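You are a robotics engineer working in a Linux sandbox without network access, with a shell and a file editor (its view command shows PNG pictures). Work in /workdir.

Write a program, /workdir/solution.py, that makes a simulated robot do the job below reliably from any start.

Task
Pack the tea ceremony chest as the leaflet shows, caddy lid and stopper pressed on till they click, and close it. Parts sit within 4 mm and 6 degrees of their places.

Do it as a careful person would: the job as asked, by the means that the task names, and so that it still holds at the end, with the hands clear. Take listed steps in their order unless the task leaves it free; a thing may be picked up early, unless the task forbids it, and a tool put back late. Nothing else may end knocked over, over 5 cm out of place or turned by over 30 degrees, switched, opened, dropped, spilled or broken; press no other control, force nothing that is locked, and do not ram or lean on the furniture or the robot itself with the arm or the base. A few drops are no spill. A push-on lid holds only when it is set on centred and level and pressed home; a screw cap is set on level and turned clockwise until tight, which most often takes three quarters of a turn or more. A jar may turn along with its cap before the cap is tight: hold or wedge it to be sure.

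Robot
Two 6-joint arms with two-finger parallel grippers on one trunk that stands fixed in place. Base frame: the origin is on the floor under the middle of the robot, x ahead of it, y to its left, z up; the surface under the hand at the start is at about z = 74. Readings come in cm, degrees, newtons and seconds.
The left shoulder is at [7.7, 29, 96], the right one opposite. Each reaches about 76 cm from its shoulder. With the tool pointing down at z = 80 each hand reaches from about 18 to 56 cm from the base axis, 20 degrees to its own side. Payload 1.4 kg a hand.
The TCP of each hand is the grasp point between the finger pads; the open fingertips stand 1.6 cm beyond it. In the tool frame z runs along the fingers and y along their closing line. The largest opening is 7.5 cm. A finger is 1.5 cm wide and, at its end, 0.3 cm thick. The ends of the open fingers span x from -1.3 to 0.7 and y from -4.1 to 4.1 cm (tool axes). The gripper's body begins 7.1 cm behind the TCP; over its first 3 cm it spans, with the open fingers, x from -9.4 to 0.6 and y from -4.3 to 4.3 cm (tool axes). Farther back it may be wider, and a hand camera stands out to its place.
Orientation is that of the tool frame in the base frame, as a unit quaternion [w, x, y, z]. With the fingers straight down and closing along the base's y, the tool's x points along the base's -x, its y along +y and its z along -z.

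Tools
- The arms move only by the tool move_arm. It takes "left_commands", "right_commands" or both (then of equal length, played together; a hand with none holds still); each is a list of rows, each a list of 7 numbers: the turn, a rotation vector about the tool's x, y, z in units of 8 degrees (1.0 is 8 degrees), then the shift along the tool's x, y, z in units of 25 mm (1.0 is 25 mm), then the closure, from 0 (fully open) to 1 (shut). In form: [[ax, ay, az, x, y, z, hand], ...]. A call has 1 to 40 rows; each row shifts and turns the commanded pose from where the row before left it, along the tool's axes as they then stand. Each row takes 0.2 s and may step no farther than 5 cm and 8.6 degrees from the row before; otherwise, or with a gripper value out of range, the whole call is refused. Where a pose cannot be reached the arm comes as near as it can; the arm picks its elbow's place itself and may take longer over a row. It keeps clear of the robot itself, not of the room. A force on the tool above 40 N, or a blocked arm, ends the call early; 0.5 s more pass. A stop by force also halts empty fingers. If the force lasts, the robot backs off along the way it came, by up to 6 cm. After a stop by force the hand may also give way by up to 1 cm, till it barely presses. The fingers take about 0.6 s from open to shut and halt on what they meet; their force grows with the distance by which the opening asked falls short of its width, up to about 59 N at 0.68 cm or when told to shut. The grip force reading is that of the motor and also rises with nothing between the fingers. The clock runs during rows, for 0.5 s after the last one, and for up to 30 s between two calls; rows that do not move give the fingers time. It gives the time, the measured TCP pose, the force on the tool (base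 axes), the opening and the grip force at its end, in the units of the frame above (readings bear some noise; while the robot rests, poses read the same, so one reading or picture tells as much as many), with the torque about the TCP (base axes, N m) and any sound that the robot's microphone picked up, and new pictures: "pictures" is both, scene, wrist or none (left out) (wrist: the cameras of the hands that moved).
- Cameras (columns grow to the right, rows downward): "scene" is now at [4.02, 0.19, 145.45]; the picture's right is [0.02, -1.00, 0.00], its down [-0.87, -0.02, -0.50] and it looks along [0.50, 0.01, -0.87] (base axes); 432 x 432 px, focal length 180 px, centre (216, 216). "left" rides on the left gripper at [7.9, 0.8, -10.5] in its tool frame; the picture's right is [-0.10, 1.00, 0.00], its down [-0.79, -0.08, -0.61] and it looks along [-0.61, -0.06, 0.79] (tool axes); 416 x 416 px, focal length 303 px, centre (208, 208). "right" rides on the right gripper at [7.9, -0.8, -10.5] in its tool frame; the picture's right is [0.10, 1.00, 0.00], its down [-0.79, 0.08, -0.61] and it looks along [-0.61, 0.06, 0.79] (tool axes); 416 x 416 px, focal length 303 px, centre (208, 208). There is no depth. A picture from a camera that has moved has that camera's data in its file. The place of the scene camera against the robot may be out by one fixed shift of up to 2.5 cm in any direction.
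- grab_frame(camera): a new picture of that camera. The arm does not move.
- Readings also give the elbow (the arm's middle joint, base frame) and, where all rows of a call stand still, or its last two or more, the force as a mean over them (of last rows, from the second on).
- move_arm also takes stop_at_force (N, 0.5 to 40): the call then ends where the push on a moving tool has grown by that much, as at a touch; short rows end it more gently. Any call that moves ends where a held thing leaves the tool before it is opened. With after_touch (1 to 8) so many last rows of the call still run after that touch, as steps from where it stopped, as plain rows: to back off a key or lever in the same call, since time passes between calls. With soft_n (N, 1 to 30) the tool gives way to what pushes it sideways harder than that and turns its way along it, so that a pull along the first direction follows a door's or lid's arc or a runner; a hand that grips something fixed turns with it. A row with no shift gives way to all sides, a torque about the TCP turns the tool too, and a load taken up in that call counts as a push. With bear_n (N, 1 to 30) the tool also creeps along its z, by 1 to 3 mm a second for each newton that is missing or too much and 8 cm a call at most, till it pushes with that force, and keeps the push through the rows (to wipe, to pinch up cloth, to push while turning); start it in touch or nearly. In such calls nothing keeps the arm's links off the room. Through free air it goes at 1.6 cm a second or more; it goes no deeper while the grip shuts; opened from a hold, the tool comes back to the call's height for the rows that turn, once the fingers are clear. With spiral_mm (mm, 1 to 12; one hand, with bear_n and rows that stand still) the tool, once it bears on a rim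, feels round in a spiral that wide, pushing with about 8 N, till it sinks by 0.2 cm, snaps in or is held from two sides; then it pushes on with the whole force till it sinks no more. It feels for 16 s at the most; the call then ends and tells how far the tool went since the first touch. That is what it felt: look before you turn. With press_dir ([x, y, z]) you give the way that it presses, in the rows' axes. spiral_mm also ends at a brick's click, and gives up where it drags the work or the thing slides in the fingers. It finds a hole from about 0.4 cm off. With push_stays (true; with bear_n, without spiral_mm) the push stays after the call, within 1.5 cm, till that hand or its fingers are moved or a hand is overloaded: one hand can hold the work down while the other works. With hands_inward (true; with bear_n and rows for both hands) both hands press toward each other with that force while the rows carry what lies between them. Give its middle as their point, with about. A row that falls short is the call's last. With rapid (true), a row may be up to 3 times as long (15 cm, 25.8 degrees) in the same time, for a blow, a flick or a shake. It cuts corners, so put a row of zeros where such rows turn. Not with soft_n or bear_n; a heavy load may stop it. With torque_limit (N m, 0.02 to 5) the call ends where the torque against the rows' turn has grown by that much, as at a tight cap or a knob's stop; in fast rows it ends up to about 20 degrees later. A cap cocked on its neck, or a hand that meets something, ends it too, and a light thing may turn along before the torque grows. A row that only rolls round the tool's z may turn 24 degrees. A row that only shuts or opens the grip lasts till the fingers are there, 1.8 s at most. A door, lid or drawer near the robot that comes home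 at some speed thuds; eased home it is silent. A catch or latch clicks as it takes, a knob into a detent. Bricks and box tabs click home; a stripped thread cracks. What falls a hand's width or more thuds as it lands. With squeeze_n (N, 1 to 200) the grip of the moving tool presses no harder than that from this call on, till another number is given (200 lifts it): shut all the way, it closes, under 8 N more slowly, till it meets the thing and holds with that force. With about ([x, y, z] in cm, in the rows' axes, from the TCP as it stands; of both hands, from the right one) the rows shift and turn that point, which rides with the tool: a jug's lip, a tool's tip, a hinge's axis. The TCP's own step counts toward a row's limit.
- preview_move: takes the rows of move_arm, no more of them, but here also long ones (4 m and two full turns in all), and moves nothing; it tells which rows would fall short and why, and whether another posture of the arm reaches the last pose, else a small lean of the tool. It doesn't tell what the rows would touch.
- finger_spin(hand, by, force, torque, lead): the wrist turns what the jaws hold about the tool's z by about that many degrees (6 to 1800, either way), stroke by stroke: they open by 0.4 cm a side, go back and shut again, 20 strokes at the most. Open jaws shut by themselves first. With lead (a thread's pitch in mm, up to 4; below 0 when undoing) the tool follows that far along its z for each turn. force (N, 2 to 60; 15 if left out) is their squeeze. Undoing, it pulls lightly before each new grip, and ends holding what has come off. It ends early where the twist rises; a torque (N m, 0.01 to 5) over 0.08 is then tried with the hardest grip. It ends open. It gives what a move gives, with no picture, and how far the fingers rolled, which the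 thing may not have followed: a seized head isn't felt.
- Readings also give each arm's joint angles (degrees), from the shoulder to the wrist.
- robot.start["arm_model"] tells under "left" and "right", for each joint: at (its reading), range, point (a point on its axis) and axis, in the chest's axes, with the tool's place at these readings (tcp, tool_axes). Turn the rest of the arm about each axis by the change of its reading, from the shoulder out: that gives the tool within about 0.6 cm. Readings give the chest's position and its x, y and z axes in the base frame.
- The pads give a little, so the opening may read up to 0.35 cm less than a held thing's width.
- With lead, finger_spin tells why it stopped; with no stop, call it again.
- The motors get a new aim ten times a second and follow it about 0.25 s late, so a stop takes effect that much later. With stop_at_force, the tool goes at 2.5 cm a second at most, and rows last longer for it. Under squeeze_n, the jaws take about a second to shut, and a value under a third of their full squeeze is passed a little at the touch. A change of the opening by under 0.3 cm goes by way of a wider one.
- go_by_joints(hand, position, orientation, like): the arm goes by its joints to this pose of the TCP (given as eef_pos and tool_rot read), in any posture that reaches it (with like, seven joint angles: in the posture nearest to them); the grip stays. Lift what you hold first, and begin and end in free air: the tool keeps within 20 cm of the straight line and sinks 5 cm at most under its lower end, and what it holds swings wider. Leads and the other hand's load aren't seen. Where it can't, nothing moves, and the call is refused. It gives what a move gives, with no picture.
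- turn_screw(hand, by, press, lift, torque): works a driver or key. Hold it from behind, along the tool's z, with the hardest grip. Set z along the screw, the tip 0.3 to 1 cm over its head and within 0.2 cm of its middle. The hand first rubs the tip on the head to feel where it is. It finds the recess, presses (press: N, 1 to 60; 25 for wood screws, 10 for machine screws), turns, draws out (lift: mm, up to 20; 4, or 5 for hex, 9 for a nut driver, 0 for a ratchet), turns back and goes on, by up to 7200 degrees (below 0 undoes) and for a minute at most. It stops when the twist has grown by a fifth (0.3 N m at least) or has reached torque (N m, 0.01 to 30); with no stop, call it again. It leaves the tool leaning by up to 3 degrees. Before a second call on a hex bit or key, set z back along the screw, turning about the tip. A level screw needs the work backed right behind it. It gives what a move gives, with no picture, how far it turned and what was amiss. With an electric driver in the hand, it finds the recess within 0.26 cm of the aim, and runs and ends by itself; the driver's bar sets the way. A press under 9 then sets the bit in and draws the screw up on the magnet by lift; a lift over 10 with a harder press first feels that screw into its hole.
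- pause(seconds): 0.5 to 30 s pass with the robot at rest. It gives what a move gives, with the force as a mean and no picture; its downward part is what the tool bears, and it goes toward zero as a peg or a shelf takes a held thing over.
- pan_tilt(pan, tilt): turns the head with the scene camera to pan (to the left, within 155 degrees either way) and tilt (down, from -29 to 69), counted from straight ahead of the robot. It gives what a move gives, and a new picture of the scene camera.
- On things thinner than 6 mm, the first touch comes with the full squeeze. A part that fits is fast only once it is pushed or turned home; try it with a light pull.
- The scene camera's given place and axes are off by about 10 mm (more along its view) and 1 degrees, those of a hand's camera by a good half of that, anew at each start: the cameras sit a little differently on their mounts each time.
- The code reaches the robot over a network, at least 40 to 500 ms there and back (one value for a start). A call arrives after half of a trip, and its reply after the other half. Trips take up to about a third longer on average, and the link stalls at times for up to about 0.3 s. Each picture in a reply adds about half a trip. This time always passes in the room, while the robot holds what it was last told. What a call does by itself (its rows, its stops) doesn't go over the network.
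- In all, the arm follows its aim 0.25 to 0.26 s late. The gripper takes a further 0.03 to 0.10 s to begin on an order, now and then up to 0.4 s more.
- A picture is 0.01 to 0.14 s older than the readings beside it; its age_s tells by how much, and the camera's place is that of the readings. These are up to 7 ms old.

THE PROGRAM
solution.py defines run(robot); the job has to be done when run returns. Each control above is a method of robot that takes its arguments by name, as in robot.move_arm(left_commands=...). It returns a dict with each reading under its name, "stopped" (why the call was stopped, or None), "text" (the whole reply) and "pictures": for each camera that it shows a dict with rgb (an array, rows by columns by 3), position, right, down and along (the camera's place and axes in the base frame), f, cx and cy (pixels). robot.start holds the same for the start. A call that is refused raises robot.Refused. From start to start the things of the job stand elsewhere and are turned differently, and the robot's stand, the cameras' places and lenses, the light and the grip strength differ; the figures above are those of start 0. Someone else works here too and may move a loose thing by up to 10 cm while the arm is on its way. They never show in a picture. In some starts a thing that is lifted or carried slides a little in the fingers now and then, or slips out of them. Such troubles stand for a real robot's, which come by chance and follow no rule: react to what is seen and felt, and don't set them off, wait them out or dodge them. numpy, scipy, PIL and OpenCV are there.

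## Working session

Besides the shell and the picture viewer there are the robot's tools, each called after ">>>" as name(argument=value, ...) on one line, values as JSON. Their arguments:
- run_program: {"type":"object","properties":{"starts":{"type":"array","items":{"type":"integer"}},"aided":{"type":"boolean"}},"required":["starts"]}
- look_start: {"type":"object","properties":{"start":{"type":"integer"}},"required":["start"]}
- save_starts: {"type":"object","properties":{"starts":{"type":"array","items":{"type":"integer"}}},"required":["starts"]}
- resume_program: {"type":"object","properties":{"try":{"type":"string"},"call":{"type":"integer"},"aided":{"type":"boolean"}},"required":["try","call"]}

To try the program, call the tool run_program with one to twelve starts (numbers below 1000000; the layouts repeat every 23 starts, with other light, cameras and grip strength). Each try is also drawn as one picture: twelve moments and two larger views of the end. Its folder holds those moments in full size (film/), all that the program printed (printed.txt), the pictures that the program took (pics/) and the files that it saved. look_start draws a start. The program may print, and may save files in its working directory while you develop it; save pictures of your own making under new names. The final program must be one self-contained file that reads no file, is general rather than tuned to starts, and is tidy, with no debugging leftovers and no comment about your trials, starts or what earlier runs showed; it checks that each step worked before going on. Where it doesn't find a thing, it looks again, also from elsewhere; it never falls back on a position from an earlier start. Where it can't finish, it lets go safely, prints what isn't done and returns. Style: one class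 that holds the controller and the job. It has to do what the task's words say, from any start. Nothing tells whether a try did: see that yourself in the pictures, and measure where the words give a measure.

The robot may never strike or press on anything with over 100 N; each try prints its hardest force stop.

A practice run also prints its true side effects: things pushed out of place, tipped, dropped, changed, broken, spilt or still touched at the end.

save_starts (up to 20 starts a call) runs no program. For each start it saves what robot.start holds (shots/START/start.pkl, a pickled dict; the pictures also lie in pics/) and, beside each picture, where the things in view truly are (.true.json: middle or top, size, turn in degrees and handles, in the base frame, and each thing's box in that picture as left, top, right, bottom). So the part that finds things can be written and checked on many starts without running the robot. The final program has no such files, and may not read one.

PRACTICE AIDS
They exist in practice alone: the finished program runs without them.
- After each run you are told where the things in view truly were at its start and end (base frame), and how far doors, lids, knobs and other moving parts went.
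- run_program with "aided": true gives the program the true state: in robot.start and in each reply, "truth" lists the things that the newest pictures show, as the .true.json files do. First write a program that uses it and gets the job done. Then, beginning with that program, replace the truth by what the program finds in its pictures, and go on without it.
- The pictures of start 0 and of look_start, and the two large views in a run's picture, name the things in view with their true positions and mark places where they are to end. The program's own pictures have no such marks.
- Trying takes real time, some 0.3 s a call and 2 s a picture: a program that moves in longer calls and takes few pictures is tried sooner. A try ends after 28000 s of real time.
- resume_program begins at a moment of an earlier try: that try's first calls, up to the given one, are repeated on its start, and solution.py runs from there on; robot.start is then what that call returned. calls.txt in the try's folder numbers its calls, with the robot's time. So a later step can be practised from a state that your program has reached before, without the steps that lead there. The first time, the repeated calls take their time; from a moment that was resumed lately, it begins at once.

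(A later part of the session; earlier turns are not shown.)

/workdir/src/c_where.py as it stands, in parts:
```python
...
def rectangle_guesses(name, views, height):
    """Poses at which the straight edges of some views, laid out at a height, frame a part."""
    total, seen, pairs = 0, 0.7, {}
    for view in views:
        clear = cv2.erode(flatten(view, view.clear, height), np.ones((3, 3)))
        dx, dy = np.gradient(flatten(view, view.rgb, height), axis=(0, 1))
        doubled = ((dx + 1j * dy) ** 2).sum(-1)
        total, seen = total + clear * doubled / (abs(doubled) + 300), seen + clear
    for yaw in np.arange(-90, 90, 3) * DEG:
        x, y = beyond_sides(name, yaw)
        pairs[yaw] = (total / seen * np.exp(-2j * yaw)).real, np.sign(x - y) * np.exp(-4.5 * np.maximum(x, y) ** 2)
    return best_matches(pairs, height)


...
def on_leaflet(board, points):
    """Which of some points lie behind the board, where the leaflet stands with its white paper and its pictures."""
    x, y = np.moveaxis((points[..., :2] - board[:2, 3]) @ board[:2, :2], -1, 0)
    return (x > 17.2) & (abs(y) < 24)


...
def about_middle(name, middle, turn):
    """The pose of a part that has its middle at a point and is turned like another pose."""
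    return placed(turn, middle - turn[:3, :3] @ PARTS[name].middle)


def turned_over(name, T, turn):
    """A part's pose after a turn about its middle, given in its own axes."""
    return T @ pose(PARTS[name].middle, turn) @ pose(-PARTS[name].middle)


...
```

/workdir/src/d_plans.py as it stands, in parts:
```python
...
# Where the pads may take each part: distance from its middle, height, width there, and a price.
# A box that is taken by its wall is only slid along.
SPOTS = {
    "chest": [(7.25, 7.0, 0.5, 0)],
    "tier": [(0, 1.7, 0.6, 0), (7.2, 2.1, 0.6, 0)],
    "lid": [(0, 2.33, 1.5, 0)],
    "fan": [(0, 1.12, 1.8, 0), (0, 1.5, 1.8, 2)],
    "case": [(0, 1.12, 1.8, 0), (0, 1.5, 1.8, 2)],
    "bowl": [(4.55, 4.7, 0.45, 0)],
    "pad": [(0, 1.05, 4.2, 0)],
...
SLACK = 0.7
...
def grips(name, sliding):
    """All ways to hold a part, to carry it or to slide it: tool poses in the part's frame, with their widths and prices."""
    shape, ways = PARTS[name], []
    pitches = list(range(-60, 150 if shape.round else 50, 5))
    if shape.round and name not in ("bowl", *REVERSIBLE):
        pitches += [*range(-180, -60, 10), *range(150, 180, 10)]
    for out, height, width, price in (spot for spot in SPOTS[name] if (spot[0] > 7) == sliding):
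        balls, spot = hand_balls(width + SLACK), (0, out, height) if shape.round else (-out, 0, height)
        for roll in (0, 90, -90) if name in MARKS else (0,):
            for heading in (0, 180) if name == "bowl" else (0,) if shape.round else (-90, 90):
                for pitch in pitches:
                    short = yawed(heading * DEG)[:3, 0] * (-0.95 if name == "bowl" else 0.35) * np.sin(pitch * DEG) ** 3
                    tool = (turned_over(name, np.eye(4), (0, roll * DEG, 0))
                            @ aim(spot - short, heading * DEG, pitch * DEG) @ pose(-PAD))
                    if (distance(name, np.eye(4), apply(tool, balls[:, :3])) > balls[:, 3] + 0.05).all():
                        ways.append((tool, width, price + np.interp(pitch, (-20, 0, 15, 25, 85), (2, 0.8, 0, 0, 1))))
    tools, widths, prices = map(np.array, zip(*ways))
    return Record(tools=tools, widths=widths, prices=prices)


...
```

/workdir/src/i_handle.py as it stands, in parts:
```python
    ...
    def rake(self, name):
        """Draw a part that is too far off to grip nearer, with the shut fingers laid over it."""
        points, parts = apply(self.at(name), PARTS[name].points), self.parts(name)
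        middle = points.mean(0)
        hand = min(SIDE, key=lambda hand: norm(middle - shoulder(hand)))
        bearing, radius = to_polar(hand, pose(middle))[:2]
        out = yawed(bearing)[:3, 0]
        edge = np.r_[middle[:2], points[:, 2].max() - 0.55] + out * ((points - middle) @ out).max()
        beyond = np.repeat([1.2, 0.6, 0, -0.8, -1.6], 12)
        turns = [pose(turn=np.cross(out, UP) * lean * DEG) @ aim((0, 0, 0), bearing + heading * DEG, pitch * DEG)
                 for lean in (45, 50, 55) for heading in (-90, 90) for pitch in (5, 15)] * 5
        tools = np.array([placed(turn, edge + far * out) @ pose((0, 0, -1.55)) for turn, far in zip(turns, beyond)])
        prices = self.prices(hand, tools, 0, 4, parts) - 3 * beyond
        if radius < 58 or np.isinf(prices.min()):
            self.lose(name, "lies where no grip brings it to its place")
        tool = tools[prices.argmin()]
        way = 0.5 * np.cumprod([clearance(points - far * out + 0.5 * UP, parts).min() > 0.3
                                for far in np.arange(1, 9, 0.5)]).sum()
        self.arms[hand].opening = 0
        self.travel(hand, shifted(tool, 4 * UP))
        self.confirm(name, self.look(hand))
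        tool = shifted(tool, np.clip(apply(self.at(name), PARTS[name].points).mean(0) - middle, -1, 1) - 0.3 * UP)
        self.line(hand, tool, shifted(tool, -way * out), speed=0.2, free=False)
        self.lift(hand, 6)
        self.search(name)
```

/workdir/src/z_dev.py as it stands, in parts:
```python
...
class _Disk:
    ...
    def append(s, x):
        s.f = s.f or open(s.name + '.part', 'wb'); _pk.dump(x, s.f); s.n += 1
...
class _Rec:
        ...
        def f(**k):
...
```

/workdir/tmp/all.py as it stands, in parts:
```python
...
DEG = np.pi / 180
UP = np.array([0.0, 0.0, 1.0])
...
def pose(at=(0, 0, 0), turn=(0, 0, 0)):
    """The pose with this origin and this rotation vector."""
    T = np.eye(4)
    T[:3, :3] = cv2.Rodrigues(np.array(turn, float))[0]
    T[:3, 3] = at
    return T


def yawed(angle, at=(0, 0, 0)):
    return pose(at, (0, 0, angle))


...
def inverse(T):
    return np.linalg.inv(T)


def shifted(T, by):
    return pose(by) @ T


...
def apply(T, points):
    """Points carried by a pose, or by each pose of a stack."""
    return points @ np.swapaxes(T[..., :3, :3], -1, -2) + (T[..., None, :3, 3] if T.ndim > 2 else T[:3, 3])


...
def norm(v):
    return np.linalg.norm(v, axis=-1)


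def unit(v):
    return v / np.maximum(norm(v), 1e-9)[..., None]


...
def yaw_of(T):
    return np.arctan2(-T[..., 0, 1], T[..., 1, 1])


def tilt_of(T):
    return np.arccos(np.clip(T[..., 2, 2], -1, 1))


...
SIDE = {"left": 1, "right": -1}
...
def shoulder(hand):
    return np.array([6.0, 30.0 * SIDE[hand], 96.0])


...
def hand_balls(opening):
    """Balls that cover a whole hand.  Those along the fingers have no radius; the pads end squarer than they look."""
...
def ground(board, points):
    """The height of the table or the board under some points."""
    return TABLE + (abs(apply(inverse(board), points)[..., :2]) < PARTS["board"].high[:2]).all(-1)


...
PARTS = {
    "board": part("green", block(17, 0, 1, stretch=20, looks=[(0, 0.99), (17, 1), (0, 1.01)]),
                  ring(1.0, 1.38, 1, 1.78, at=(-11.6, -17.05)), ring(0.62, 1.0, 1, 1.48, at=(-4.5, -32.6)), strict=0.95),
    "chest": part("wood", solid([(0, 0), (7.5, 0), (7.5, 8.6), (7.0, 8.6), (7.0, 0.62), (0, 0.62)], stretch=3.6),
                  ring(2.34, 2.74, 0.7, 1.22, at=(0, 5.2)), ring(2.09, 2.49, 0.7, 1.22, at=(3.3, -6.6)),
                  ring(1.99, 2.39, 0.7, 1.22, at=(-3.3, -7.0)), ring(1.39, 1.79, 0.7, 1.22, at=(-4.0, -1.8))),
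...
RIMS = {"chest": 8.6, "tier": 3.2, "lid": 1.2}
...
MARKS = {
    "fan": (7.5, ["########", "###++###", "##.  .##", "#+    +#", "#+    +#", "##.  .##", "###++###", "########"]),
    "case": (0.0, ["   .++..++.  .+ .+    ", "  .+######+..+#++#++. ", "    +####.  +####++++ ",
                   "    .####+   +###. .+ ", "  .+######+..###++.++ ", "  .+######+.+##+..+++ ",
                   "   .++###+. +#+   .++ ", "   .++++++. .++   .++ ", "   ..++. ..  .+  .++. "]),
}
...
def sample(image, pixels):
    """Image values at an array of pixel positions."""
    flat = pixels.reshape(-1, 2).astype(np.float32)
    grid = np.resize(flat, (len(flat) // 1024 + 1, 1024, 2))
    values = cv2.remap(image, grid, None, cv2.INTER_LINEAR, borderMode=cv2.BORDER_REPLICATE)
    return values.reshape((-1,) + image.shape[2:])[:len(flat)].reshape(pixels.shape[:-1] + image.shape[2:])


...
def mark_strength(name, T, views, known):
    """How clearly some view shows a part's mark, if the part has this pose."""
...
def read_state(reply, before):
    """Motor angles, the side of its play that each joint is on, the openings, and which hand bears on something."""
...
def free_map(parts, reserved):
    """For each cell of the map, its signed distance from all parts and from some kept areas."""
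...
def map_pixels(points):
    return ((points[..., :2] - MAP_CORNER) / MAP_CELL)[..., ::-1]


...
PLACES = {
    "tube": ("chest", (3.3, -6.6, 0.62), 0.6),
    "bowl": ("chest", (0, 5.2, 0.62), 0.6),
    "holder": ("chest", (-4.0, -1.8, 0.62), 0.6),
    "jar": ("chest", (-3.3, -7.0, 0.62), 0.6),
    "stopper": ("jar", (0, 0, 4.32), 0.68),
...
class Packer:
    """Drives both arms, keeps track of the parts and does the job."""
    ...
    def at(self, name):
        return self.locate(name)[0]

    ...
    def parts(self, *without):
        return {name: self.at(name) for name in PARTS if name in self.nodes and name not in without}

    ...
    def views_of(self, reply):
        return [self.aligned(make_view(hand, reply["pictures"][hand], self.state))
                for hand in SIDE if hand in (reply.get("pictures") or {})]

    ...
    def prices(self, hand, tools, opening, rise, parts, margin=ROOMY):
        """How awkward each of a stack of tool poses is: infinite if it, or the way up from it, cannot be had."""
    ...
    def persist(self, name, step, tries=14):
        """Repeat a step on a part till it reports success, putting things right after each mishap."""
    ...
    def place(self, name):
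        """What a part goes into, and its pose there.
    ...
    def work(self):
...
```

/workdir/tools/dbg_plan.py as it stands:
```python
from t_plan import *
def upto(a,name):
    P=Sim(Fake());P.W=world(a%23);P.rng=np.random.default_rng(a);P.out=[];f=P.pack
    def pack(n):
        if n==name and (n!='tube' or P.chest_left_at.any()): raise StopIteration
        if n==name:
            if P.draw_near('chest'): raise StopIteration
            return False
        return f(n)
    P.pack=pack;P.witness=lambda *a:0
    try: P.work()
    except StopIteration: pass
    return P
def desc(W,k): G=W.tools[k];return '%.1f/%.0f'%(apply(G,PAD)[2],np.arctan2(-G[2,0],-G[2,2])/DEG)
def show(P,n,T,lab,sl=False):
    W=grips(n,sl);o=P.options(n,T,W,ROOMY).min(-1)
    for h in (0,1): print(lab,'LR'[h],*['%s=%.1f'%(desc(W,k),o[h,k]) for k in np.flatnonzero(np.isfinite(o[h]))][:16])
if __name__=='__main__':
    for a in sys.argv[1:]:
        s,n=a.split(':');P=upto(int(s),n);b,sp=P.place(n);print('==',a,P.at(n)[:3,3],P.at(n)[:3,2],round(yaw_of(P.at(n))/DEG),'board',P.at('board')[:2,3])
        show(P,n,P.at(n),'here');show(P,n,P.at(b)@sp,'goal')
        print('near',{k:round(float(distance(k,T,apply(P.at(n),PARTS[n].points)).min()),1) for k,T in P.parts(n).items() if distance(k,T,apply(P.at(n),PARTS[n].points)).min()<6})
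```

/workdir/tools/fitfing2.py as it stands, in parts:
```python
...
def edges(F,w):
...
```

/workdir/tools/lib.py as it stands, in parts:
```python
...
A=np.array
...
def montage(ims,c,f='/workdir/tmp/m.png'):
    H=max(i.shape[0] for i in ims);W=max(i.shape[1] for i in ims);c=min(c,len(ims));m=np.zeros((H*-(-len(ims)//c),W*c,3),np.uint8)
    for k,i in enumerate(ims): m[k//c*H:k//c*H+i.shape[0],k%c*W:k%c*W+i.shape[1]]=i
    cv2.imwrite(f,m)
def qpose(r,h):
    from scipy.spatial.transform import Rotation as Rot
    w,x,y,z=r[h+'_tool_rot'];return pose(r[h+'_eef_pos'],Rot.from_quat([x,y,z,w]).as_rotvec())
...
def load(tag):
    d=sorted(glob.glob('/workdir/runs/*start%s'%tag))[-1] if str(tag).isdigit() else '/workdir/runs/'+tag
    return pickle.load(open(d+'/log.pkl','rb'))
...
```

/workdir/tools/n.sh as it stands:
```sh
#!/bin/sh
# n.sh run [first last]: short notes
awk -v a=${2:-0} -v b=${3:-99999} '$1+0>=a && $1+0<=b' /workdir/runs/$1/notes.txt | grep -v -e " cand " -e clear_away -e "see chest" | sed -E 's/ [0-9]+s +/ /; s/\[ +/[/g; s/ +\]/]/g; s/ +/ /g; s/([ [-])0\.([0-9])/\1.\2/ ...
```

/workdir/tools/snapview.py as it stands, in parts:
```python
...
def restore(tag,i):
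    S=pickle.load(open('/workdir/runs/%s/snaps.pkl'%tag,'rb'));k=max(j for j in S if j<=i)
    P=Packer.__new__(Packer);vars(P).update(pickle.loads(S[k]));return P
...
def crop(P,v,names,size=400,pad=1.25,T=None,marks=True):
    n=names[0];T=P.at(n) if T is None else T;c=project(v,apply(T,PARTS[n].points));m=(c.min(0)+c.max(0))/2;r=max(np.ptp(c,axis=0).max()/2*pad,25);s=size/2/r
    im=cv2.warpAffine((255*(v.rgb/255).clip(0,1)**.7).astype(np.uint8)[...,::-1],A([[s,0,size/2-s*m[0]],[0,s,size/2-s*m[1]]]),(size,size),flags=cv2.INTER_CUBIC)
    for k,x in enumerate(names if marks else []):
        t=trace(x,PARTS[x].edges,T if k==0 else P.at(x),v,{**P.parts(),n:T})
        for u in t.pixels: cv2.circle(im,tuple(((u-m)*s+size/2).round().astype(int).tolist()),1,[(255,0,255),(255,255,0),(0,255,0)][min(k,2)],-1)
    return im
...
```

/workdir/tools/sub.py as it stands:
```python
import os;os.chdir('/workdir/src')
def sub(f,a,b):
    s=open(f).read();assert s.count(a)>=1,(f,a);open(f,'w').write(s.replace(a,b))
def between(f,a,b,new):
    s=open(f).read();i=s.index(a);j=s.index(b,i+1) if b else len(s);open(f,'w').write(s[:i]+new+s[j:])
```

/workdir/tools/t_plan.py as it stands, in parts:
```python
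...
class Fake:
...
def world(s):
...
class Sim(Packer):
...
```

```bash
cd /workdir/src; PYTHONPATH=../tools python - <<'E'
from sub import *
sub('c_where.py',"""        pairs[yaw] = (total / seen * np.exp(-2j * yaw)).real, np.sign(x - y) * np.exp(-4.5 * np.maximum(x, y) ** 2)
""","""        along = np.float32((total / seen * np.exp(-2j * yaw)).real)
        pairs[yaw] = along, np.sign(x - y) * np.exp(-4.5 * np.maximum(x, y) ** 2)
""")
E
cd ../tools; cat t_fallen.py; python - <<'E'
from t_plan import *
W=[world(s) for s in range(23)]
print('board',*['%.0f,%.0f,%.0f'%(*w['board'][:2,3],yaw_of(w['board'])/DEG) for w in W])
for n in PARTS:
    if n in('board','chest'): continue
    o=[]
    for w in W:
        T=inverse(w['board'])@w[n];t=tilt_of(T)/DEG
        o.append('%.0f,%.0f'%tuple(apply(T,PARTS[n].middle)[:2])+('t%.0f'%t if t>1 else '')+('' if PARTS[n].round or abs(yaw_of(T))<DEG else 'y%.0f'%(yaw_of(T)/DEG)))
    print(n,*o)
E
```

```text
from t_plan import *
import collections
def states(s):
    f=f'/workdir/tmp/st{s}.pkl'
    if not os.path.exists(f):
        P=Sim(Fake());P.W=world(s%23);P.rng=np.random.default_rng(s);P.out=[];S={};mv=P.move
        def move(n,b,sp):
            if b!='board' and n not in S: S[n]=pickle.dumps({k:v for k,v in vars(P).items() if k not in('robot','move','troubles')})
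            return mv(n,b,sp)
        P.move=move;P.work();pickle.dump(S,open(f,'wb'))
    return pickle.load(open(f,'rb'))
TILT=dict(whisk=96,caddy=85)
def case(a):
    s,n,kind,seed=a;P=Sim(Fake());vars(P).update(pickle.loads(states(s)[n]));P.out=[];rng=np.random.default_rng([s,seed,len(n),ord(n[0])]);parts=P.parts(n);sh=PARTS[n]
    lib.print=lambda *x:P.out.append('!'+' '.join(map(str,x))[14:50]);t=time.time()
    for _ in range(3000):
        c=P.at(n)[:3,3]+rng.normal(size=3)*[6,6,0] if kind!='in' else P.at('chest')[:3,3]+rng.uniform(-1,1,3)*[6,9,0]
        tilt=180 if kind=='over' else 0 if kind=='up' or n in('pad','cap','bowl','tier','lid') else TILT.get(n,90)
        T=about_middle(n,np.r_[c[:2],95],yawed(rng.uniform(0,7))@pose(turn=(0,tilt*DEG,0)));T=shifted(T,-UP*depth_under(n,T,parts));p=apply(T,sh.points);g=ground(parts['board'],p)
        if kind=='in':
            T=shifted(T,-UP*min(0,clearance(p,parts).min()))
            if p[:,2].min()<77.2: break
        elif 27<c[0]<70 and np.ptp(g)==0 and p[:,2].min()<g[0]+.1: T=shifted(T,UP*(g[0]-p[:,2].min()));break
    else: return a,None,''
    P.put(n,T,'board');ok=True
    try: P.persist(n,P.pack,7)
    except RuntimeError: ok=False
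    o=[x for k,x in enumerate(P.out) if x not in P.out[max(0,k-3):k]]
    return a,ok,'%s ax%s gap%.1f %.0fs '%(c[:2].round(),T[:2,2].round(1),min(distance(m,W,p).min() for m,W in parts.items() if m!='board'),time.time()-t)+' '.join(o)
if __name__=='__main__':
    from multiprocessing import Pool
    kind=sys.argv[1];names=sys.argv[2].split(',');L=list(map(int,sys.argv[3:])) or [0,3,5,11,13,18,19,22];Pool(2).map(states,L,1);R=collections.defaultdict(list)
    for a,ok,o in Pool(2).imap(case,[(s,n,kind,0) for n in names for s in L]):
        R[a[1]].append('-' if ok is None else str(o.count(':')) if ok else 'X')
        if ok is False or 'v' in os.environ: print(*a[:2],o[:170],flush=True)
    print(*['%s %s |'%(n,''.join(r)) for n,r in R.items()])
board 44,2,-0 44,2,-0 44,2,-0 44,2,-0 44,4,2 49,9,1 50,-3,-0 44,2,-0 44,-3,-0 44,-2,-1 44,12,-0 44,2,-0 49,-14,-1 44,2,-0 50,-8,-0 50,7,-0 50,-3,-0 50,7,-0 44,-3,-0 44,2,-0 49,-3,-0 50,-3,-0 50,7,-0
tier 8,25 8,25 8,25 8,25 9,25 8,25 8,25 8,25 12,33y99 1,32y172 8,25 8,25 9,25 8,25 8,25 8,25 8,25 8,25 8,25 8,25 8,25 8,25 8,25
lid -10,0 -10,0 -10,0 -11,1y180 -10,0 -10,-0 -10,0 -10,0 -10,0 -10,-0 -10,-0 -10,0 -10,0 -10,0 -10,0 -10,0 -10,0 -10,0 -10,0 -10,0 -10,0 -10,0 -10,0
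bowl 6,-22 10,-24 7,-20 7,-20 -4,-45 5,-18 -4,-40 11,-21 6,-20 7,-19 7,-20 6,-20 7,-20 7,-20 7,-20 7,-20 11,-19 7,-20 7,-20 16,-41 7,-20 20,-28 -3,-20
pad 17,-30 29,-26 -13,-29 8,-38t21 5,-30 9,-36 25,-40 18,-35t20 5,-39 10,-31 28,-27 1,-43 11,-33 17,-27 -17,-38t24 5,-41 11,-40 14,-35 17,-37 13,-29 2,-31 7,-16 8,-44
jar -17,-21 -0,-31 11,-28 20,-36 4,-20 -10,-30 -2,-15 -15,-21 -5,-40 -19,-26t21 19,-28 -6,-18 -1,-43 -10,-21 -6,-25 -2,-41t90 -15,-15 -19,-18t23 -13,-31 11,-20 21,-28t90 -16,-24 -16,-32
caddy -9,-23 -6,-18 -1,-33 -4,-17 -4,-17 16,-50 -17,-16 -6,-25 -12,-22 -5,-24 -16,-41t80 19,-29t22 -6,-18 6,-30 -4,-17 -3,-25 -3,-16 -4,-18 -4,-17 -11,-25 -8,-18 -4,-17 1,-29
cap 0,-38t16 -18,-17t22 -3,-41 -15,-43 17,-43 -13,-43 -4,-25 -3,-44 -18,-39t13 -4,-32 2,-45 -14,-38t19 -1,-30 3,-45 15,-43 -18,-23t20 18,-38t14 -10,-45 25,-26 4,-43 -7,-44 10,-48 17,-29t24
fan -12,26 -13,33y-9 -19,25t90y175 -11,36y-1 -8,28y-176 -12,26 -9,21y10 -12,26 -7,34y180 -12,26 -17,23y12 -14,29y-10 -11,26 -13,31y-13 -15,38t6y-17 -12,26 -13,24y-149 -12,26 -8,22y-1 -12,26 -8,28y-3 -10,24y-164 -11,30y15
holder -18,25 -14,19 -12,25 -18,22 -18,16 -16,18 -19,26 -16,32 7,17 19,27 -4,16 -6,22 -18,33 -5,25 -4,16 -11,14 -4,14 -19,29t90 -17,32 -16,23 -16,31 -17,24 -4,16
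case -6,35y168 -4,28 -6,31y164 -5,33y173 -4,27 -4,27 -3,30y175 -5,37y160 -4,28 -16,27y172 -3,36y174 -6,35y-171 -3,22y-7 -5,37t7y-5 -4,28 -3,37t7y-4 -4,28 -4,28 -3,24y178 -4,28 -3,31y5 -4,28 -4,28
tube -8,-39t16 14,-40 15,-41 19,-26t16 -12,-28 -1,-39t21 12,-34 11,-35 22,-34t90 14,-40 -8,-25 -13,-29 22,-36t90 19,-38t17 22,-36t90 -15,-40t16 -6,-42 -17,-29 -16,-41 -10,-40 -11,-35 7,-30 8,-34
whisk -14,-32 -1,-43 -3,-27 -2,-26 12,-20 -15,-35 7,-20 -19,-27 -10,-32 4,-42 12,-37 9,-44 -8,-43t95 -7,-39 -17,-24 23,-33t95 -11,-24 12,-27 0,-41 -19,-37 -15,-15 -6,-42 -9,-39
stopper 19,-36 -18,-38 -9,-24 1,-43 -15,-35 -17,-26 -15,-22 10,-42 -6,-27 -15,-40t90 15,-14 -1,-37 -13,-38 -7,-31 16,-28 -11,-28 7,-34 5,-36 -8,-34 3,-16 -15,-26 -8,-36 -11,-20
linen 8,-39 -13,-34 -16,-21 -19,-31 13,-28 5,-28 8,-40 -12,-32 2,-32 -4,-38 4,-40 -19,-28 -14,-19 -18,-24 -10,-41 14,-25 5,-44 -15,-41t90 2,-30 1,-19 2,-41t90 13,-18 16,-16
```

```bash
cd /workdir/tools; grep -n "along = np.float32" ../src/c_where.py; cat > t_rand.py <<'E'
"""t_rand.py first last: plan-only runs on synthetic layouts"""
from t_plan import *
WS=[world(s) for s in range(23)]
RIGHT='bowl pad jar caddy cap tube whisk stopper linen'.split();LEFT='tier fan case holder'.split()
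def dropped(n,T,board):
    p=apply(T,dense(n));return shifted(T,UP*(ground(board,p)-p[:,2]).max())
@lru_cache(None)
def dense(n):
    p=PARTS[n].points;lo=p[p[:,2]<.05];return np.vstack([p]+[lo*s for s in (.15,.3,.45,.6,.75,.9)]+[lo*[s,1,1] for s in(0,.5)])
def settle_on(n,c,yaw,board,rng):
    T=dropped(n,yawed(yaw,(*c,80)),board);sh=PARTS[n]
    if T[2,3]<74.5 or ground(board,A([[*c,0]]))[0]>74.5: return T
    l=apply(inverse(board),np.r_[c,0]);o=(abs(l[:2])-(17,37)).clip(0)*np.sign(l[:2]);out=unit(board[:3,:3]@np.r_[o,0]);ax=np.cross(UP,out)
    if n in('whisk','stopper','linen','holder') or n in('tube','jar','caddy') and rng.random()<.4:
        out=yawed(rng.normal()*.5)[:3,:3]@out
        return dropped(n,about_middle(n,np.r_[c,80]+out*(sh.high[0]+sh.middle[2]+.5),pose(turn=np.cross(UP,out)*dict(whisk=95,caddy=80).get(n,90)*DEG)),board)
    for a in np.arange(1,40):
        U=dropped(n,pose(T[:3,3],ax*a*DEG)@yawed(yaw),board)
        if apply(U,sh.points)[:,2].min()<74.03: return U
    return dropped(n,shifted(turned_over(n,T,(0,rng.choice([-1,1])*np.pi/2,0)),1.5*out),board)
def layout(seed):
    rng=np.random.default_rng(seed);B=WS[rng.integers(23)];board=B['board'];W={n:B[n] for n in('board','chest','lid')}
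    for n in LEFT+RIGHT:
        for k in range(3000):
            if n=='tier' and (k>200 or k==0 and rng.random()<.75): T=board@pose((8.5,25.2,1));break
            l=(rng.uniform(-19.5,29),rng.uniform(-47,-14)) if n in RIGHT else (rng.uniform(-19.5,22),rng.uniform(14,40))
            c=apply(board,np.r_[l,0])[:2]
            if min(norm(c-shoulder(h)[:2]) for h in SIDE)>(68.5 if n in RIGHT else 60) or l[0]>17 and abs(l[1])<24: continue
            T=settle_on(n,c,rng.uniform(0,7),board,rng);p=apply(T,PARTS[n].points)
            if sample(free_map(W,[]),map_pixels(p)).min()>(2.2 if n in RIGHT else 1.5) and p[:,0].min()>22 and not on_leaflet(board,p).any(): break
        W[n]=T@yawed(np.pi) if n in RIMS and T[0,0]<0 else T
    if W['lid'][0,0]<0: W['lid']=W['lid']@yawed(np.pi)
    return {n:W[n] for n in PARTS}
def start(a):
    P=Sim(Fake());P.W=layout(a);P.rng=np.random.default_rng(a);P.out=[];lib.print=lambda *x:P.out.append('!'+' '.join(map(str,x))[14:60].replace(' ','_'))
    if 'watch' not in os.environ: P.witness=lambda *a:0
    P.persist=lambda n,s,t=7:Packer.persist(P,n,s,t)
    return P
def say(n,T): return '%s@%s,t%.0f,ax%s,y%.0f'%(n,apply(T,PARTS[n].middle)[:2].round(),tilt_of(T)/DEG,T[:2,2].round(1),yaw_of(T)/DEG)
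def one(a):
    P=start(a);t=time.time();f=''
    try: P.work()
    except Exception as e:
        import traceback;n=next(n for n in PLACES if n not in P.done);f=' FAIL '+(str(e)[:14] if isinstance(e,RuntimeError) else traceback.format_exc()[-500:])+' '+say(n,P.W[n])
    o=[x for k,x in enumerate(P.out) if x not in P.out[max(0,k-3):k] and (':' not in x or '>' in x or 'tier:2' in x)]
    return '%d b%s %.0fs '%(a,P.W['board'][:2,3].round(),time.time()-t)+' '.join(o)[-230:]+f
if __name__=='__main__':
    from multiprocessing import Pool
    L=range(int(sys.argv[1]),int(sys.argv[2])) if ',' not in sys.argv[1] else [int(x) for x in sys.argv[1].split(',') if x]
    for o in Pool(2).imap(one,L):
        if 'all' in os.environ or any(w in o for w in('!','FAIL','HIT','ARM','RAKE')): print(o,flush=True)
E
time python t_rand.py 0 40
```

```text
67:        along = np.float32((total / seen * np.exp(-2j * yaw)).real)
9 b[44. -2.] 34s Rline:1.2/130> RAKE !the_fan_lies_where_no_grip_brings_it_to_its_pl FAIL the fan could  fan@[63. 34.],t0,ax[0. 0.],y8
12 b[50. -8.] 30s Rpad:1.0/35> RAKE !the_fan_lies_where_no_grip_brings_it_to_its_pl FAIL the fan could  fan@[55. 17.],t0,ax[0. 0.],y130
13 b[49. -3.] 32s Rpad:1.0/40> Lfan:1.1/0> RAKE !the_case_lies_where_no_grip_brings_it_to_its_p FAIL the case could case@[60. 37.],t6,ax[0.  0.1],y12
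14 b[44.  2.] 31s RAKE !the_case_lies_where_no_grip_brings_it_to_its_p FAIL the case could case@[66. 36.],t0,ax[0. 0.],y10
21 b[50. -3.] 23s Rline:1.2/125> RAKE SEARCH PHIT-0.4 Lfan:1.1/0>
27 b[44.  2.] 18s Rjar:2.0/45> Rpad:1.0/-20> HIT-0.2
28 b[50.  7.] 19s RAKE Lfan:1.5/-35>
30 b[44.  2.] 31s Lfan:1.1/0> Ltier:2.1/15 RAKE !the_case_lies_where_no_grip_brings_it_to_its_p FAIL the case could case@[64. 37.],t0,ax[0. 0.],y-1
35 b[44.  2.] 17s Lfan:1.5/-40> HIT-0.1
real	7m29.795s
user	14m30.101s
sys	0m3.079s
```

```bash
cd /workdir/tools; cat > dbg_rand.py <<'E'
from t_rand import *
from dbg_plan import show
def upto(a,name):
    P=start(a);f=P.pack
    def pack(n):
        if n==name: raise StopIteration
        return f(n)
    P.pack=pack
    try: P.work()
    except StopIteration: pass
    return P
def picture(P):
    im=np.full((330,640,3),255,np.uint8)
    for n,T in P.parts().items():
        p=apply(T,PARTS[n].points);u=np.c_[320-4*p[:,1],340-4*p[:,0]].astype(np.int32);cv2.polylines(im,[cv2.convexHull(u)],True,(0,0,0));cv2.putText(im,n[:4],tuple(map(int,u.mean(0)-(10,0))),0,.35,(0,0,255))
    for h in SIDE: cv2.circle(im,(int(320-4*shoulder(h)[1]),int(340-4*shoulder(h)[0])),200,(255,200,200))
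    return im
def go(a):
    s,n=a.split(':');P=upto(int(s),n);b,sp=P.place(n);print('==',a,say(n,P.at(n)))
    show(P,n,P.at(n),'here');show(P,n,P.at(b)@sp,'goal');return picture(P)
if __name__=='__main__':
    from multiprocessing import Pool
    montage(Pool(2).map(go,sys.argv[1:]),2)
E
rm -f ../tmp/m.png; python dbg_rand.py 9:fan 12:fan 13:case 30:case | cut -c1-200
```

```text
== 9:fan fan@[63. 34.],t0,ax[0. 0.],y8
here L
here R
goal L 1.1/0=2.0 1.1/5=1.7 1.1/10=1.6 1.1/15=1.6 1.1/20=1.7 1.1/25=1.8 1.1/30=1.9 1.1/35=2.0 1.1/40=2.1 1.1/45=2.6 1.5/0=2.2 1.5/5=1.8 1.5/10=1.6 1.5/15=1.5 1.5/20=1.6 1.5/25=1.7
goal R 1.1/-10=3.0 1.1/-5=2.3 1.1/0=1.7 1.1/5=1.7 1.1/10=1.7 1.1/15=1.7 1.1/20=1.8 1.1/25=1.9 1.1/30=1.9 1.1/35=2.1 1.1/40=2.1 1.1/45=2.6 1.5/-10=3.0 1.5/-5=2.4 1.5/0=1.9 1.5/5=1.8
== 30:case case@[64. 37.],t0,ax[0. 0.],y-1
here L
here R
goal L 1.1/0=2.6 1.1/5=2.0 1.1/10=1.7 1.1/15=1.7 1.1/20=1.7 1.1/25=1.8 1.1/30=1.9 1.1/35=2.0 1.1/40=2.1 1.1/45=2.6 1.5/5=2.1 1.5/10=1.8 1.5/15=1.6 1.5/20=1.6 1.5/25=1.7 1.5/30=1.7
goal R 1.1/5=2.4 1.1/10=2.0 1.1/15=1.8 1.1/20=1.8 1.1/25=1.9 1.1/30=2.0 1.1/35=2.1 1.1/40=2.1 1.1/45=2.6 1.5/5=2.5 1.5/10=2.0 1.5/15=1.8 1.5/20=1.8 1.5/25=1.8 1.5/30=1.8 1.5/35=1.9
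== 12:fan fan@[55. 17.],t0,ax[0. 0.],y130
here L
here R
goal L 1.1/-5=2.7 1.1/0=1.8 1.1/5=1.7 1.1/10=1.6 1.1/15=1.6 1.1/20=1.7 1.1/25=1.8 1.1/30=1.9 1.1/35=2.0 1.1/40=2.1 1.1/45=2.6 1.5/-5=2.9 1.5/0=2.0 1.5/5=1.7 1.5/10=1.6 1.5/15=1.5
goal R 1.1/-10=3.4 1.1/-5=2.5 1.1/0=1.9 1.1/5=1.7 1.1/10=1.7 1.1/15=1.7 1.1/20=1.8 1.1/25=1.9 1.1/30=1.9 1.1/35=2.1 1.1/40=2.1 1.1/45=2.6 1.5/-5=2.6 1.5/0=2.0 1.5/5=1.8 1.5/10=1.7
== 13:case case@[60. 37.],t6,ax[0.  0.1],y12
here L
here R
goal L 1.1/5=2.4 1.1/10=2.0 1.1/15=1.8 1.1/20=1.8 1.1/25=1.8 1.1/30=1.9 1.1/35=2.0 1.1/40=2.1 1.1/45=2.6 1.5/5=2.6 1.5/10=2.0 1.5/15=1.7 1.5/20=1.7 1.5/25=1.7 1.5/30=1.7 1.5/35=1.8
goal R 1.1/5=2.3 1.1/10=1.9 1.1/15=1.8 1.1/20=1.9 1.1/25=1.9 1.1/30=2.0 1.1/35=2.1 1.1/40=2.2 1.1/45=2.6 1.5/5=2.5 1.5/10=2.0 1.5/15=1.8 1.5/20=1.8 1.5/25=1.8 1.5/30=1.8 1.5/35=1.9
```

View /workdir/tmp/m.png

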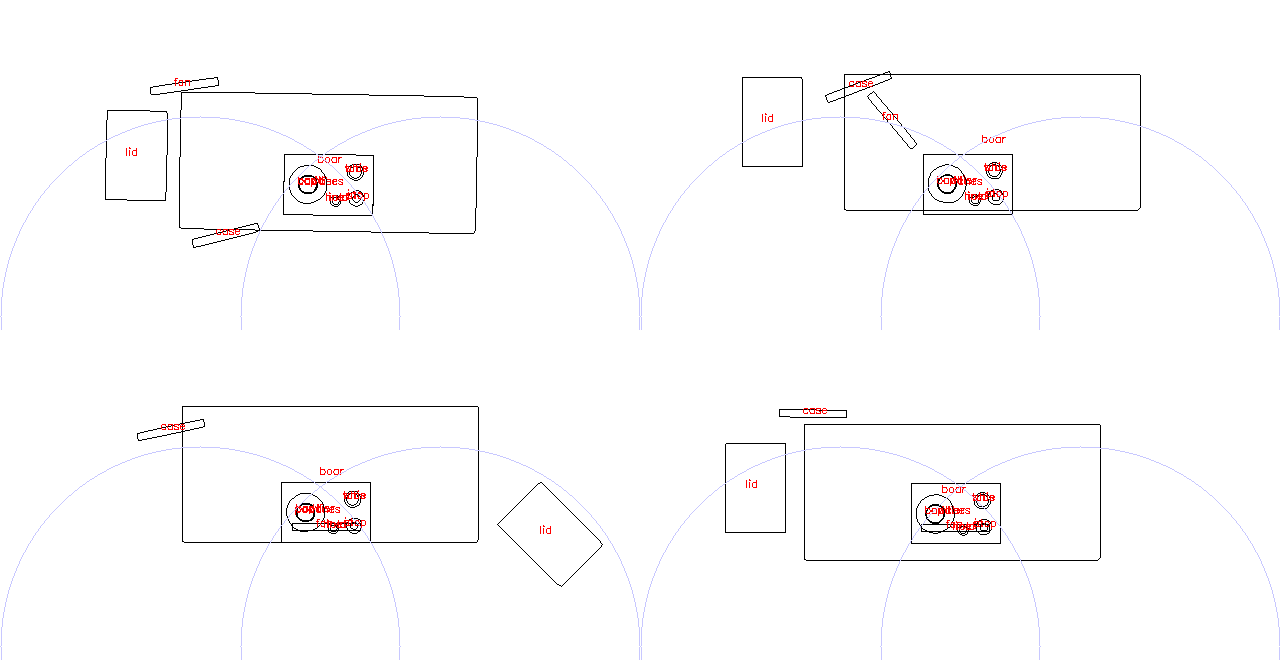

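```bash
cd /workdir/src; PYTHONPATH=../tools python - <<'E'
from sub import *
sub('d_plans.py','''    for out, height, width, price in (spot for spot in SPOTS[name] if (spot[0] > 7) == sliding):
        balls, spot = hand_balls(width + SLACK), (0, out, height) if shape.round else (-out, 0, height)
        for roll in (0, 90, -90) if name in MARKS else (0,):
''','''    for out, height, width, price in (spot for spot in SPOTS[name] if (spot[0] > 7) == sliding):
        balls, spot = hand_balls(width + SLACK), (0, out, height) if shape.round else (-out, 0, height)
        for roll in (0,) if name not in MARKS else (20, -20) if width > 2 else (0, 90, -90):
''')
sub('d_plans.py','''# A box that is taken by its wall is only slid along.
''','''# A box that is taken by its wall is only slid along; a bar that lies far off is taken aslant, across its edges.
''')
sub('d_plans.py','''    "fan": [(0, 1.12, 1.8, 0), (0, 1.5, 1.8, 2)],
    "case": [(0, 1.12, 1.8, 0), (0, 1.5, 1.8, 2)],
''','''    "fan": [(0, 1.12, 1.8, 0), (0, 1.5, 1.8, 2), (0, 1.5, 2.1, 8)],
    "case": [(0, 1.12, 1.8, 0), (0, 1.5, 1.8, 2), (0, 1.5, 2.1, 8)],
''')
sub('i_handle.py',"if radius < 58 or np.isinf(prices.min()):","if radius < 52 or np.isinf(prices.min()):")
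E
cd ../tools; all=1 python t_rand.py 9,12,13,14,30,28
```

```text
9 b[44. -2.] 23s Rline:1.2/130> HIT-0.3 Lcase:1.1/0> HIT-1.3
12 b[50. -8.] 18s Rpad:1.0/35>
13 b[49. -3.] 20s Rpad:1.0/40> Lfan:1.1/0>
14 b[44.  2.] 16s 
30 b[44.  2.] 18s Lfan:1.1/0>
28 b[50.  7.] 16s 
```

```bash
cd /workdir; ls -t tmp/*.py | head; grep -l "snaps.pkl" tmp/*.py; grep -n "== fan\|== case\|== lid" runs/033_start7[0156]/notes.txt; grep -n "2.1, 8" src/d_plans.py | head -3
```

```text
tmp/all.py
tmp/x.py
tmp/q.py
tmp/touch.py
tmp/pv.py
tmp/v1.py
runs/033_start70/notes.txt:332:561 824s == fan pack
runs/033_start70/notes.txt:352:595 870s == case pack
runs/033_start70/notes.txt:377:641 920s == lid pack
runs/033_start71/notes.txt:293:468 817s == fan pack
runs/033_start71/notes.txt:363:660 1191s == case pack
runs/033_start71/notes.txt:388:697 1251s == lid pack
runs/033_start75/notes.txt:355:617 961s == fan pack
runs/033_start75/notes.txt:375:649 1006s == case pack
runs/033_start75/notes.txt:395:682 1057s == lid pack
runs/033_start76/notes.txt:358:586 836s == fan pack
runs/033_start76/notes.txt:380:620 876s == case pack
runs/033_start76/notes.txt:399:655 927s == lid pack
13:    "fan": [(0, 1.12, 1.8, 0), (0, 1.5, 1.8, 2), (0, 1.5, 2.1, 8)],
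14:    "case": [(0, 1.12, 1.8, 0), (0, 1.5, 1.8, 2), (0, 1.5, 2.1, 8)],
```

```bash
cd /workdir/tools; ./n.sh 033_start71 468 660 | grep -v -e settle -e '@' -e park | cut -c1-140; cat snapview.py | head -12
```

```text
468 see tier True l75/682 r81/712 bel [-.06 .02 .01] t0.2 y0.2 TRUE [-.1 0. 0.] t0 y0
468 SITS tier True bel [-.06 .02 .01] t0.2 y0.2 TRUE [-.1 0. 0.] t0 y0
468 == fan pack
468 pick fan left h0.8 p-35 stage at [24.37 26.64 74.93] t90 TRUE [25.6, 26.6, 74.9] 90
471 see fan True l90/138 
473 see fan True l92/148 
475 picked fan True w 1.52
477 see fan True l83/95 
480 see fan True l78/98 
482 see fan True l78/98 
496 searched fan 9 [49.81 17.81 75.89] TRUE [50.1, 18.7, 75.9]
496 pick fan left h0.8 p55 stage at [49.81 17.81 75.89] t90 TRUE [50.1, 18.7, 75.9] 90
499 see fan True l91/141 
501 see fan True l87/149 
507 picked fan True w 1.52
509 see fan True l83/137 
512 see fan True l97/136 
514 see fan True l90/95 
528 searched fan 9 [55.25 44.64 74.95] TRUE [55.6, 45.5, 74.9]
528 pick fan left h0.8 p60 stage at [55.25 44.64 74.95] t90 TRUE [55.6, 45.5, 74.9] 90
531 see fan True l89/191 
533 see fan True l83/208 
539 picked fan True w 1.52
541 see fan True l87/135 
544 see fan True l95/133 
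546 see fan True l83/94 
560 searched fan 9 [55.45 46.35 74.95] TRUE [55.7, 45.6, 74.9]
560 pick fan left h0.8 p-30 stage at [55.45 46.35 74.95] t90 TRUE [55.7, 45.6, 74.9] 90
563 see fan True l88/133 
565 see fan True l86/142 
571 picked fan True w 1.52
573 see fan True l79/94 
576 see fan True l81/93 
578 see fan True l80/93 
592 searched fan 9 [49.46 17.38 75.88] TRUE [49.7, 18.3, 75.9]
592 pick fan left h0.8 p60 stage at [49.46 17.38 75.88] t90 TRUE [49.7, 18.3, 75.9] 90
595 see fan True l94/198 
597 see fan True l84/140 
600 picked fan True w 1.52
602 see fan True l88/136 
605 see fan True l86/135 
607 see fan True l80/137 
621 searched fan 9 [55.41 43.48 74.] TRUE [55.7, 43.5, 74.8]
621 pick fan left h1.5 p20 last at [55.41 43.48 74.] t0 TRUE [55.7, 43.5, 74.8] 0
624 see fan True l87/123 
626 see fan True l75/196 
632 picked fan True w 1.72
634 see fan True l95/138 
641 see tier True r76/497 l75/586 bel [-.05 .02 .04] t0.1 y0.2 TRUE [-.1 0. 0.] t0 y0
641 see fan True r84/123 l97/95 bel [.1 .14 4.65] t0.1 y0.4 TRUE [.1 .2 4.58] t2 y0
644 see tier True r69/489 l72/590 bel [-.05 .01 .03] t0.1 y0.2 TRUE [-.1 0. 0.] t0 y0
644 see fan True r80/108 l94/135 bel [.08 .13 1.21] t0.3 y0.6 TRUE [.1 .2 1.18] t2 y0
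653 see tier True r68/487 l71/580 bel [-.05 .01 .04] t0.1 y0.2 TRUE [-.1 0. 0.] t0 y0
653 see fan True r78/108 l90/136 bel [.08 -.06 .79] t0.4 y0.3 TRUE [.1 0. .68] t2 y0
660 see tier True l76/621 r72/528 bel [-.05 .01 .04] t0.1 y0.2 TRUE [-.1 0. 0.] t0 y0
660 see fan True l66/181 r90/121 bel [.04 -.07 -.12] t0.9 y0.0 TRUE [0. 0. -.02] t0 y0
660 SITS fan True bel [.04 -.07 -.12] t0.9 y0.0 TRUE [0. 0. -.02] t0 y0
660 == case pack
660 pick case left h1.5 p25 last at [38.13 33.19 75.] t0 TRUE [38.5, 33.2, 75.8] 0
from lib import *
import lib
def restore(tag,i):
    S=pickle.load(open('/workdir/runs/%s/snaps.pkl'%tag,'rb'));k=max(j for j in S if j<=i)
    P=Packer.__new__(Packer);vars(P).update(pickle.loads(S[k]));return P
def views_at(P,log,i):
    out=[]
    while log[i][0]=='grab_frame': out=P.views_of(log[i][2])+out;i-=1
    return out
def crop(P,v,names,size=400,pad=1.25,T=None,marks=True):
    n=names[0];T=P.at(n) if T is None else T;c=project(v,apply(T,PARTS[n].points));m=(c.min(0)+c.max(0))/2;r=max(np.ptp(c,axis=0).max()/2*pad,25);s=size/2/r
    im=cv2.warpAffine((255*(v.rgb/255).clip(0,1)**.7).astype(np.uint8)[...,::-1],A([[s,0,size/2-s*m[0]],[0,s,size/2-s*m[1]]]),(size,size),flags=cv2.INTER_CUBIC)
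```

```bash
cd /workdir/tools; python - <<'E'
from lib import *
l=load('033_start71')
last=None
for i in range(475,622):
    n,k,r=l[i]
    t=[t for t in r.get('truth') or [] if 'fan' in t['name']]
    if n=='move_arm' and any(a<i<a+6 for a in (482,514,546,578,607)) or i in (482,514,546,578,607):
        T=qpose(r if 'left_eef_pos' in r else l[i-1][2],'left')
        print(i,n[:4],T[:3,3],'y',T[:3,1],'z',T[:3,2],r.get('left_grip_width'),t and (t[0]['centre'],t[0]['tilt'],t[0]['yaw'],t[0]['foot_top_z']))
E
```

```text
482 grab [49.37 21.09 77.79] y [ 0.01  0.54 -0.84] z [ 0.2  -0.82 -0.53] None ([49.8, 20.0, 77.2], 147, 2.0, [76.0, 78.4])
483 move [49.58 20.97 76.93] y [ 0.02  0.55 -0.84] z [ 0.2  -0.82 -0.54] 1.52 ([50.0, 20.1, 76.3], 147, 1.0, [75.1, 77.6])
484 move [49.6  20.97 76.98] y [ 0.02  0.55 -0.84] z [ 0.2  -0.82 -0.53] 1.52 ([50.0, 20.1, 76.3], 147, 1.0, [75.1, 77.6])
485 move [49.62 20.83 77.32] y [ 0.02  0.53 -0.85] z [ 0.2  -0.83 -0.52] 2.42 ([50.1, 18.7, 75.9], 90, 1.0, [75.0, 76.8])
486 move [49.78 23.08 78.69] y [ 0.03  0.54 -0.84] z [ 0.19 -0.83 -0.52] 2.42 ([50.1, 18.7, 75.9], 90, 1.0, [75.0, 76.8])
487 move [49.98 23.05 83.18] y [ 0.04  0.54 -0.84] z [ 0.2  -0.83 -0.52] 2.42 ([50.1, 18.7, 75.9], 90, 1.0, [75.0, 76.8])
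514 grab [55.42 42.9  77.16] y [-0.02  0.51  0.86] z [ 0.2   0.84 -0.5 ] None ([55.9, 43.9, 76.3], 32, -1.0, [75.0, 77.7])
515 move [54.96 43.05 75.98] y [-0.    0.51  0.86] z [ 0.18  0.85 -0.5 ] 1.52 ([55.5, 43.9, 75.2], 31, -1.0, [74.0, 76.3])
516 move [55.   43.   76.02] y [-0.    0.51  0.86] z [ 0.18  0.85 -0.5 ] 1.52 ([55.5, 43.9, 75.2], 31, -1.0, [74.0, 76.3])
517 move [55.05 43.12 76.53] y [-0.    0.49  0.87] z [ 0.18  0.86 -0.48] 2.42 ([55.6, 45.5, 74.9], 90, -1.0, [74.0, 75.8])
518 move [55.13 40.9  77.69] y [-0.    0.49  0.87] z [ 0.18  0.86 -0.48] 2.42 ([55.6, 45.5, 74.9], 90, -1.0, [74.0, 75.8])
519 move [55.07 40.97 82.33] y [-0.    0.49  0.87] z [ 0.18  0.86 -0.48] 2.42 ([55.6, 45.5, 74.9], 90, -1.0, [74.0, 75.8])
546 grab [55.2  42.78 76.66] y [0.01 0.5  0.86] z [ 0.25  0.84 -0.49] None ([55.5, 44.0, 75.8], 30, -1.0, [74.6, 77.0])
547 move [55.32 43.02 76.18] y [-0.01  0.5   0.86] z [ 0.25  0.84 -0.49] 1.52 ([55.7, 44.0, 75.3], 30, -1.0, [74.1, 76.5])
548 move [55.38 42.85 76.2 ] y [-0.01  0.5   0.86] z [ 0.25  0.84 -0.49] 1.52 ([55.7, 44.0, 75.3], 30, -1.0, [74.1, 76.5])
549 move [55.39 43.19 76.61] y [-0.01  0.49  0.87] z [ 0.24  0.85 -0.47] 2.42 ([55.7, 45.6, 74.9], 90, 0.0, [74.0, 75.8])
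550 move [55.26 41.02 77.85] y [-0.    0.49  0.87] z [ 0.25  0.84 -0.47] 2.42 ([55.7, 45.6, 74.9], 90, 0.0, [74.0, 75.8])
551 move [55.24 41.13 82.48] y [-0.01  0.49  0.87] z [ 0.25  0.85 -0.47] 2.42 ([55.7, 45.6, 74.9], 90, 0.0, [74.0, 75.8])
578 grab [48.93 20.64 77.75] y [ 0.    0.54 -0.84] z [ 0.3  -0.8  -0.52] None ([49.2, 20.0, 77.2], 148, 3.0, [76.0, 78.4])
579 move [49.22 20.6  76.95] y [ 0.01  0.55 -0.83] z [ 0.3  -0.8  -0.52] 1.52 ([49.5, 20.0, 76.4], 148, 2.0, [75.1, 77.7])
580 move [49.3  20.63 76.98] y [ 0.02  0.55 -0.83] z [ 0.31 -0.8  -0.52] 1.52 ([49.6, 20.0, 76.4], 148, 2.0, [75.1, 77.8])
581 move [49.23 20.4  77.32] y [ 0.02  0.53 -0.84] z [ 0.3  -0.81 -0.5 ] 2.46 ([49.7, 18.3, 75.9], 90, 2.0, [75.0, 76.8])
582 move [49.34 22.55 78.63] y [ 0.03  0.54 -0.84] z [ 0.31 -0.8  -0.51] 2.46 ([49.7, 18.3, 75.9], 90, 2.0, [75.0, 76.8])
583 move [49.49 22.51 83.13] y [ 0.03  0.54 -0.84] z [ 0.31 -0.8  -0.51] 2.46 ([49.7, 18.3, 75.9], 90, 2.0, [75.0, 76.8])
607 grab [55.78 42.7  77.11] y [-0.02  0.52  0.86] z [ 0.28  0.82 -0.49] None ([56.0, 44.1, 76.1], 29, -2.0, [74.6, 77.5])
608 move [55.52 42.93 76.24] y [0.01 0.51 0.86] z [ 0.27  0.83 -0.49] 1.52 ([55.7, 44.2, 75.2], 29, -2.0, [74.0, 76.4])
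609 move [55.56 42.91 76.3 ] y [0.01 0.51 0.86] z [ 0.27  0.83 -0.49] 1.52 ([55.7, 44.2, 75.2], 29, -2.0, [74.0, 76.4])
610 move [55.57 43.02 76.57] y [0.   0.5  0.87] z [ 0.27  0.84 -0.48] 2.42 ([55.7, 44.2, 75.1], 30, -2.0, [74.0, 76.3])
611 move [55.59 40.84 77.91] y [0.   0.5  0.87] z [ 0.27  0.83 -0.48] 2.42 ([55.7, 43.5, 74.8], 0, -2.0, [74.0, 75.6])
612 move [55.71 40.86 82.7 ] y [0.   0.5  0.87] z [ 0.27  0.84 -0.48] 2.42 ([55.7, 43.5, 74.8], 0, -2.0, [74.0, 75.6])
```

```bash
cd /workdir/tools; grep -c "pick fan" ../runs/*_start{2,25,48,71,117}/notes.txt; grep "SITS fan" ../runs/*_start{2,25,48,71,117}/notes.txt | cut -c9-140; rm -f ../tmp/m.png; python - <<'E'
from lib import *
from snapview import *
tag='033_start71';l=load(tag);ims=[]
for a,b in ((469,473),(488,496),(520,528),(552,560)):
    P=restore(tag,b)
    for i in range(a,b+1):
        if l[i][0]=='grab_frame':
            j=max(k for k in range(i) if 'left_eef_pos' in l[k][2]);P.state=read_state(l[j][2],P.state)
            v,=P.views_of(l[i][2]);T=P.at('fan')
            print(i,[round(float(mark_strength('fan',turned_over('fan',T,(0,r*DEG,0)),[v],P.parts('fan'))),2) for r in (0,90,180,270)],unit(v.pose[:3,3]-T[:3,3])@T[:3,:3])
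            ims.append(crop(P,v,['fan'],330,1.1,marks=False))
montage(ims,4)
E
```

```text
../runs/021_start2/notes.txt:0
../runs/024_start2/notes.txt:2
../runs/029_start25/notes.txt:4
../runs/030_start48/notes.txt:2
../runs/033_start71/notes.txt:6
024_start2/notes.txt:654 987s  SITS fan True bel [ 0.06 -0.11 -0.08] t2.4 y-0.6 TRUE [-0.   -0.14 -0.02] t0 y-1
029_start25/notes.txt:654 1000s  SITS fan True bel [ 0.05 -0.06 -0.08] t0.8 y-0.4 TRUE [ 0.1  -0.1  -0.02] t0 y0
030_start48/notes.txt:578 995s  SITS fan True bel [ 0.01 -0.06 -0.06] t0.5 y-0.4 TRUE [-0.   -0.1  -0.02] t180 y0
033_start71/notes.txt:660 1191s  SITS fan True bel [ 0.04 -0.07 -0.12] t0.9 y0.0 TRUE [ 0.    0.   -0.02] t0 y0
471 [0.0, 0.0, 0.0, 0.0] [0.83 0.56 0.03]
473 [0.0, 0.0, 0.0, 0.0] [ 0.77  0.64 -0.  ]
490 [0.0, 0.0, 0.0, 0.0] [ 0.7   0.71 -0.  ]
493 [0.0, 0.0, 0.0, 0.0] [ 0.7   0.71 -0.  ]
496 [0.0, 0.0, 0.0, 0.0] [ 0.7   0.71 -0.  ]
522 [0.0, 0.0, 0.0, 0.0] [-0.69  0.71  0.12]
525 [0.0, 0.0, 0.0, 0.0] [-0.69  0.71  0.12]
528 [0.0, 0.0, 0.0, 0.0] [-0.69  0.71  0.12]
554 [0.0, 0.0, 0.0, 0.0] [-0.66  0.74  0.12]
557 [0.0, 0.0, 0.0, 0.0] [-0.66  0.74  0.12]
560 [0.0, 0.0, 0.0, 0.0] [-0.66  0.74  0.12]grep: ../runs/*_start117/notes.txt: No such file or directory
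grep: ../runs/*_start117/notes.txt: No such file or directory
```

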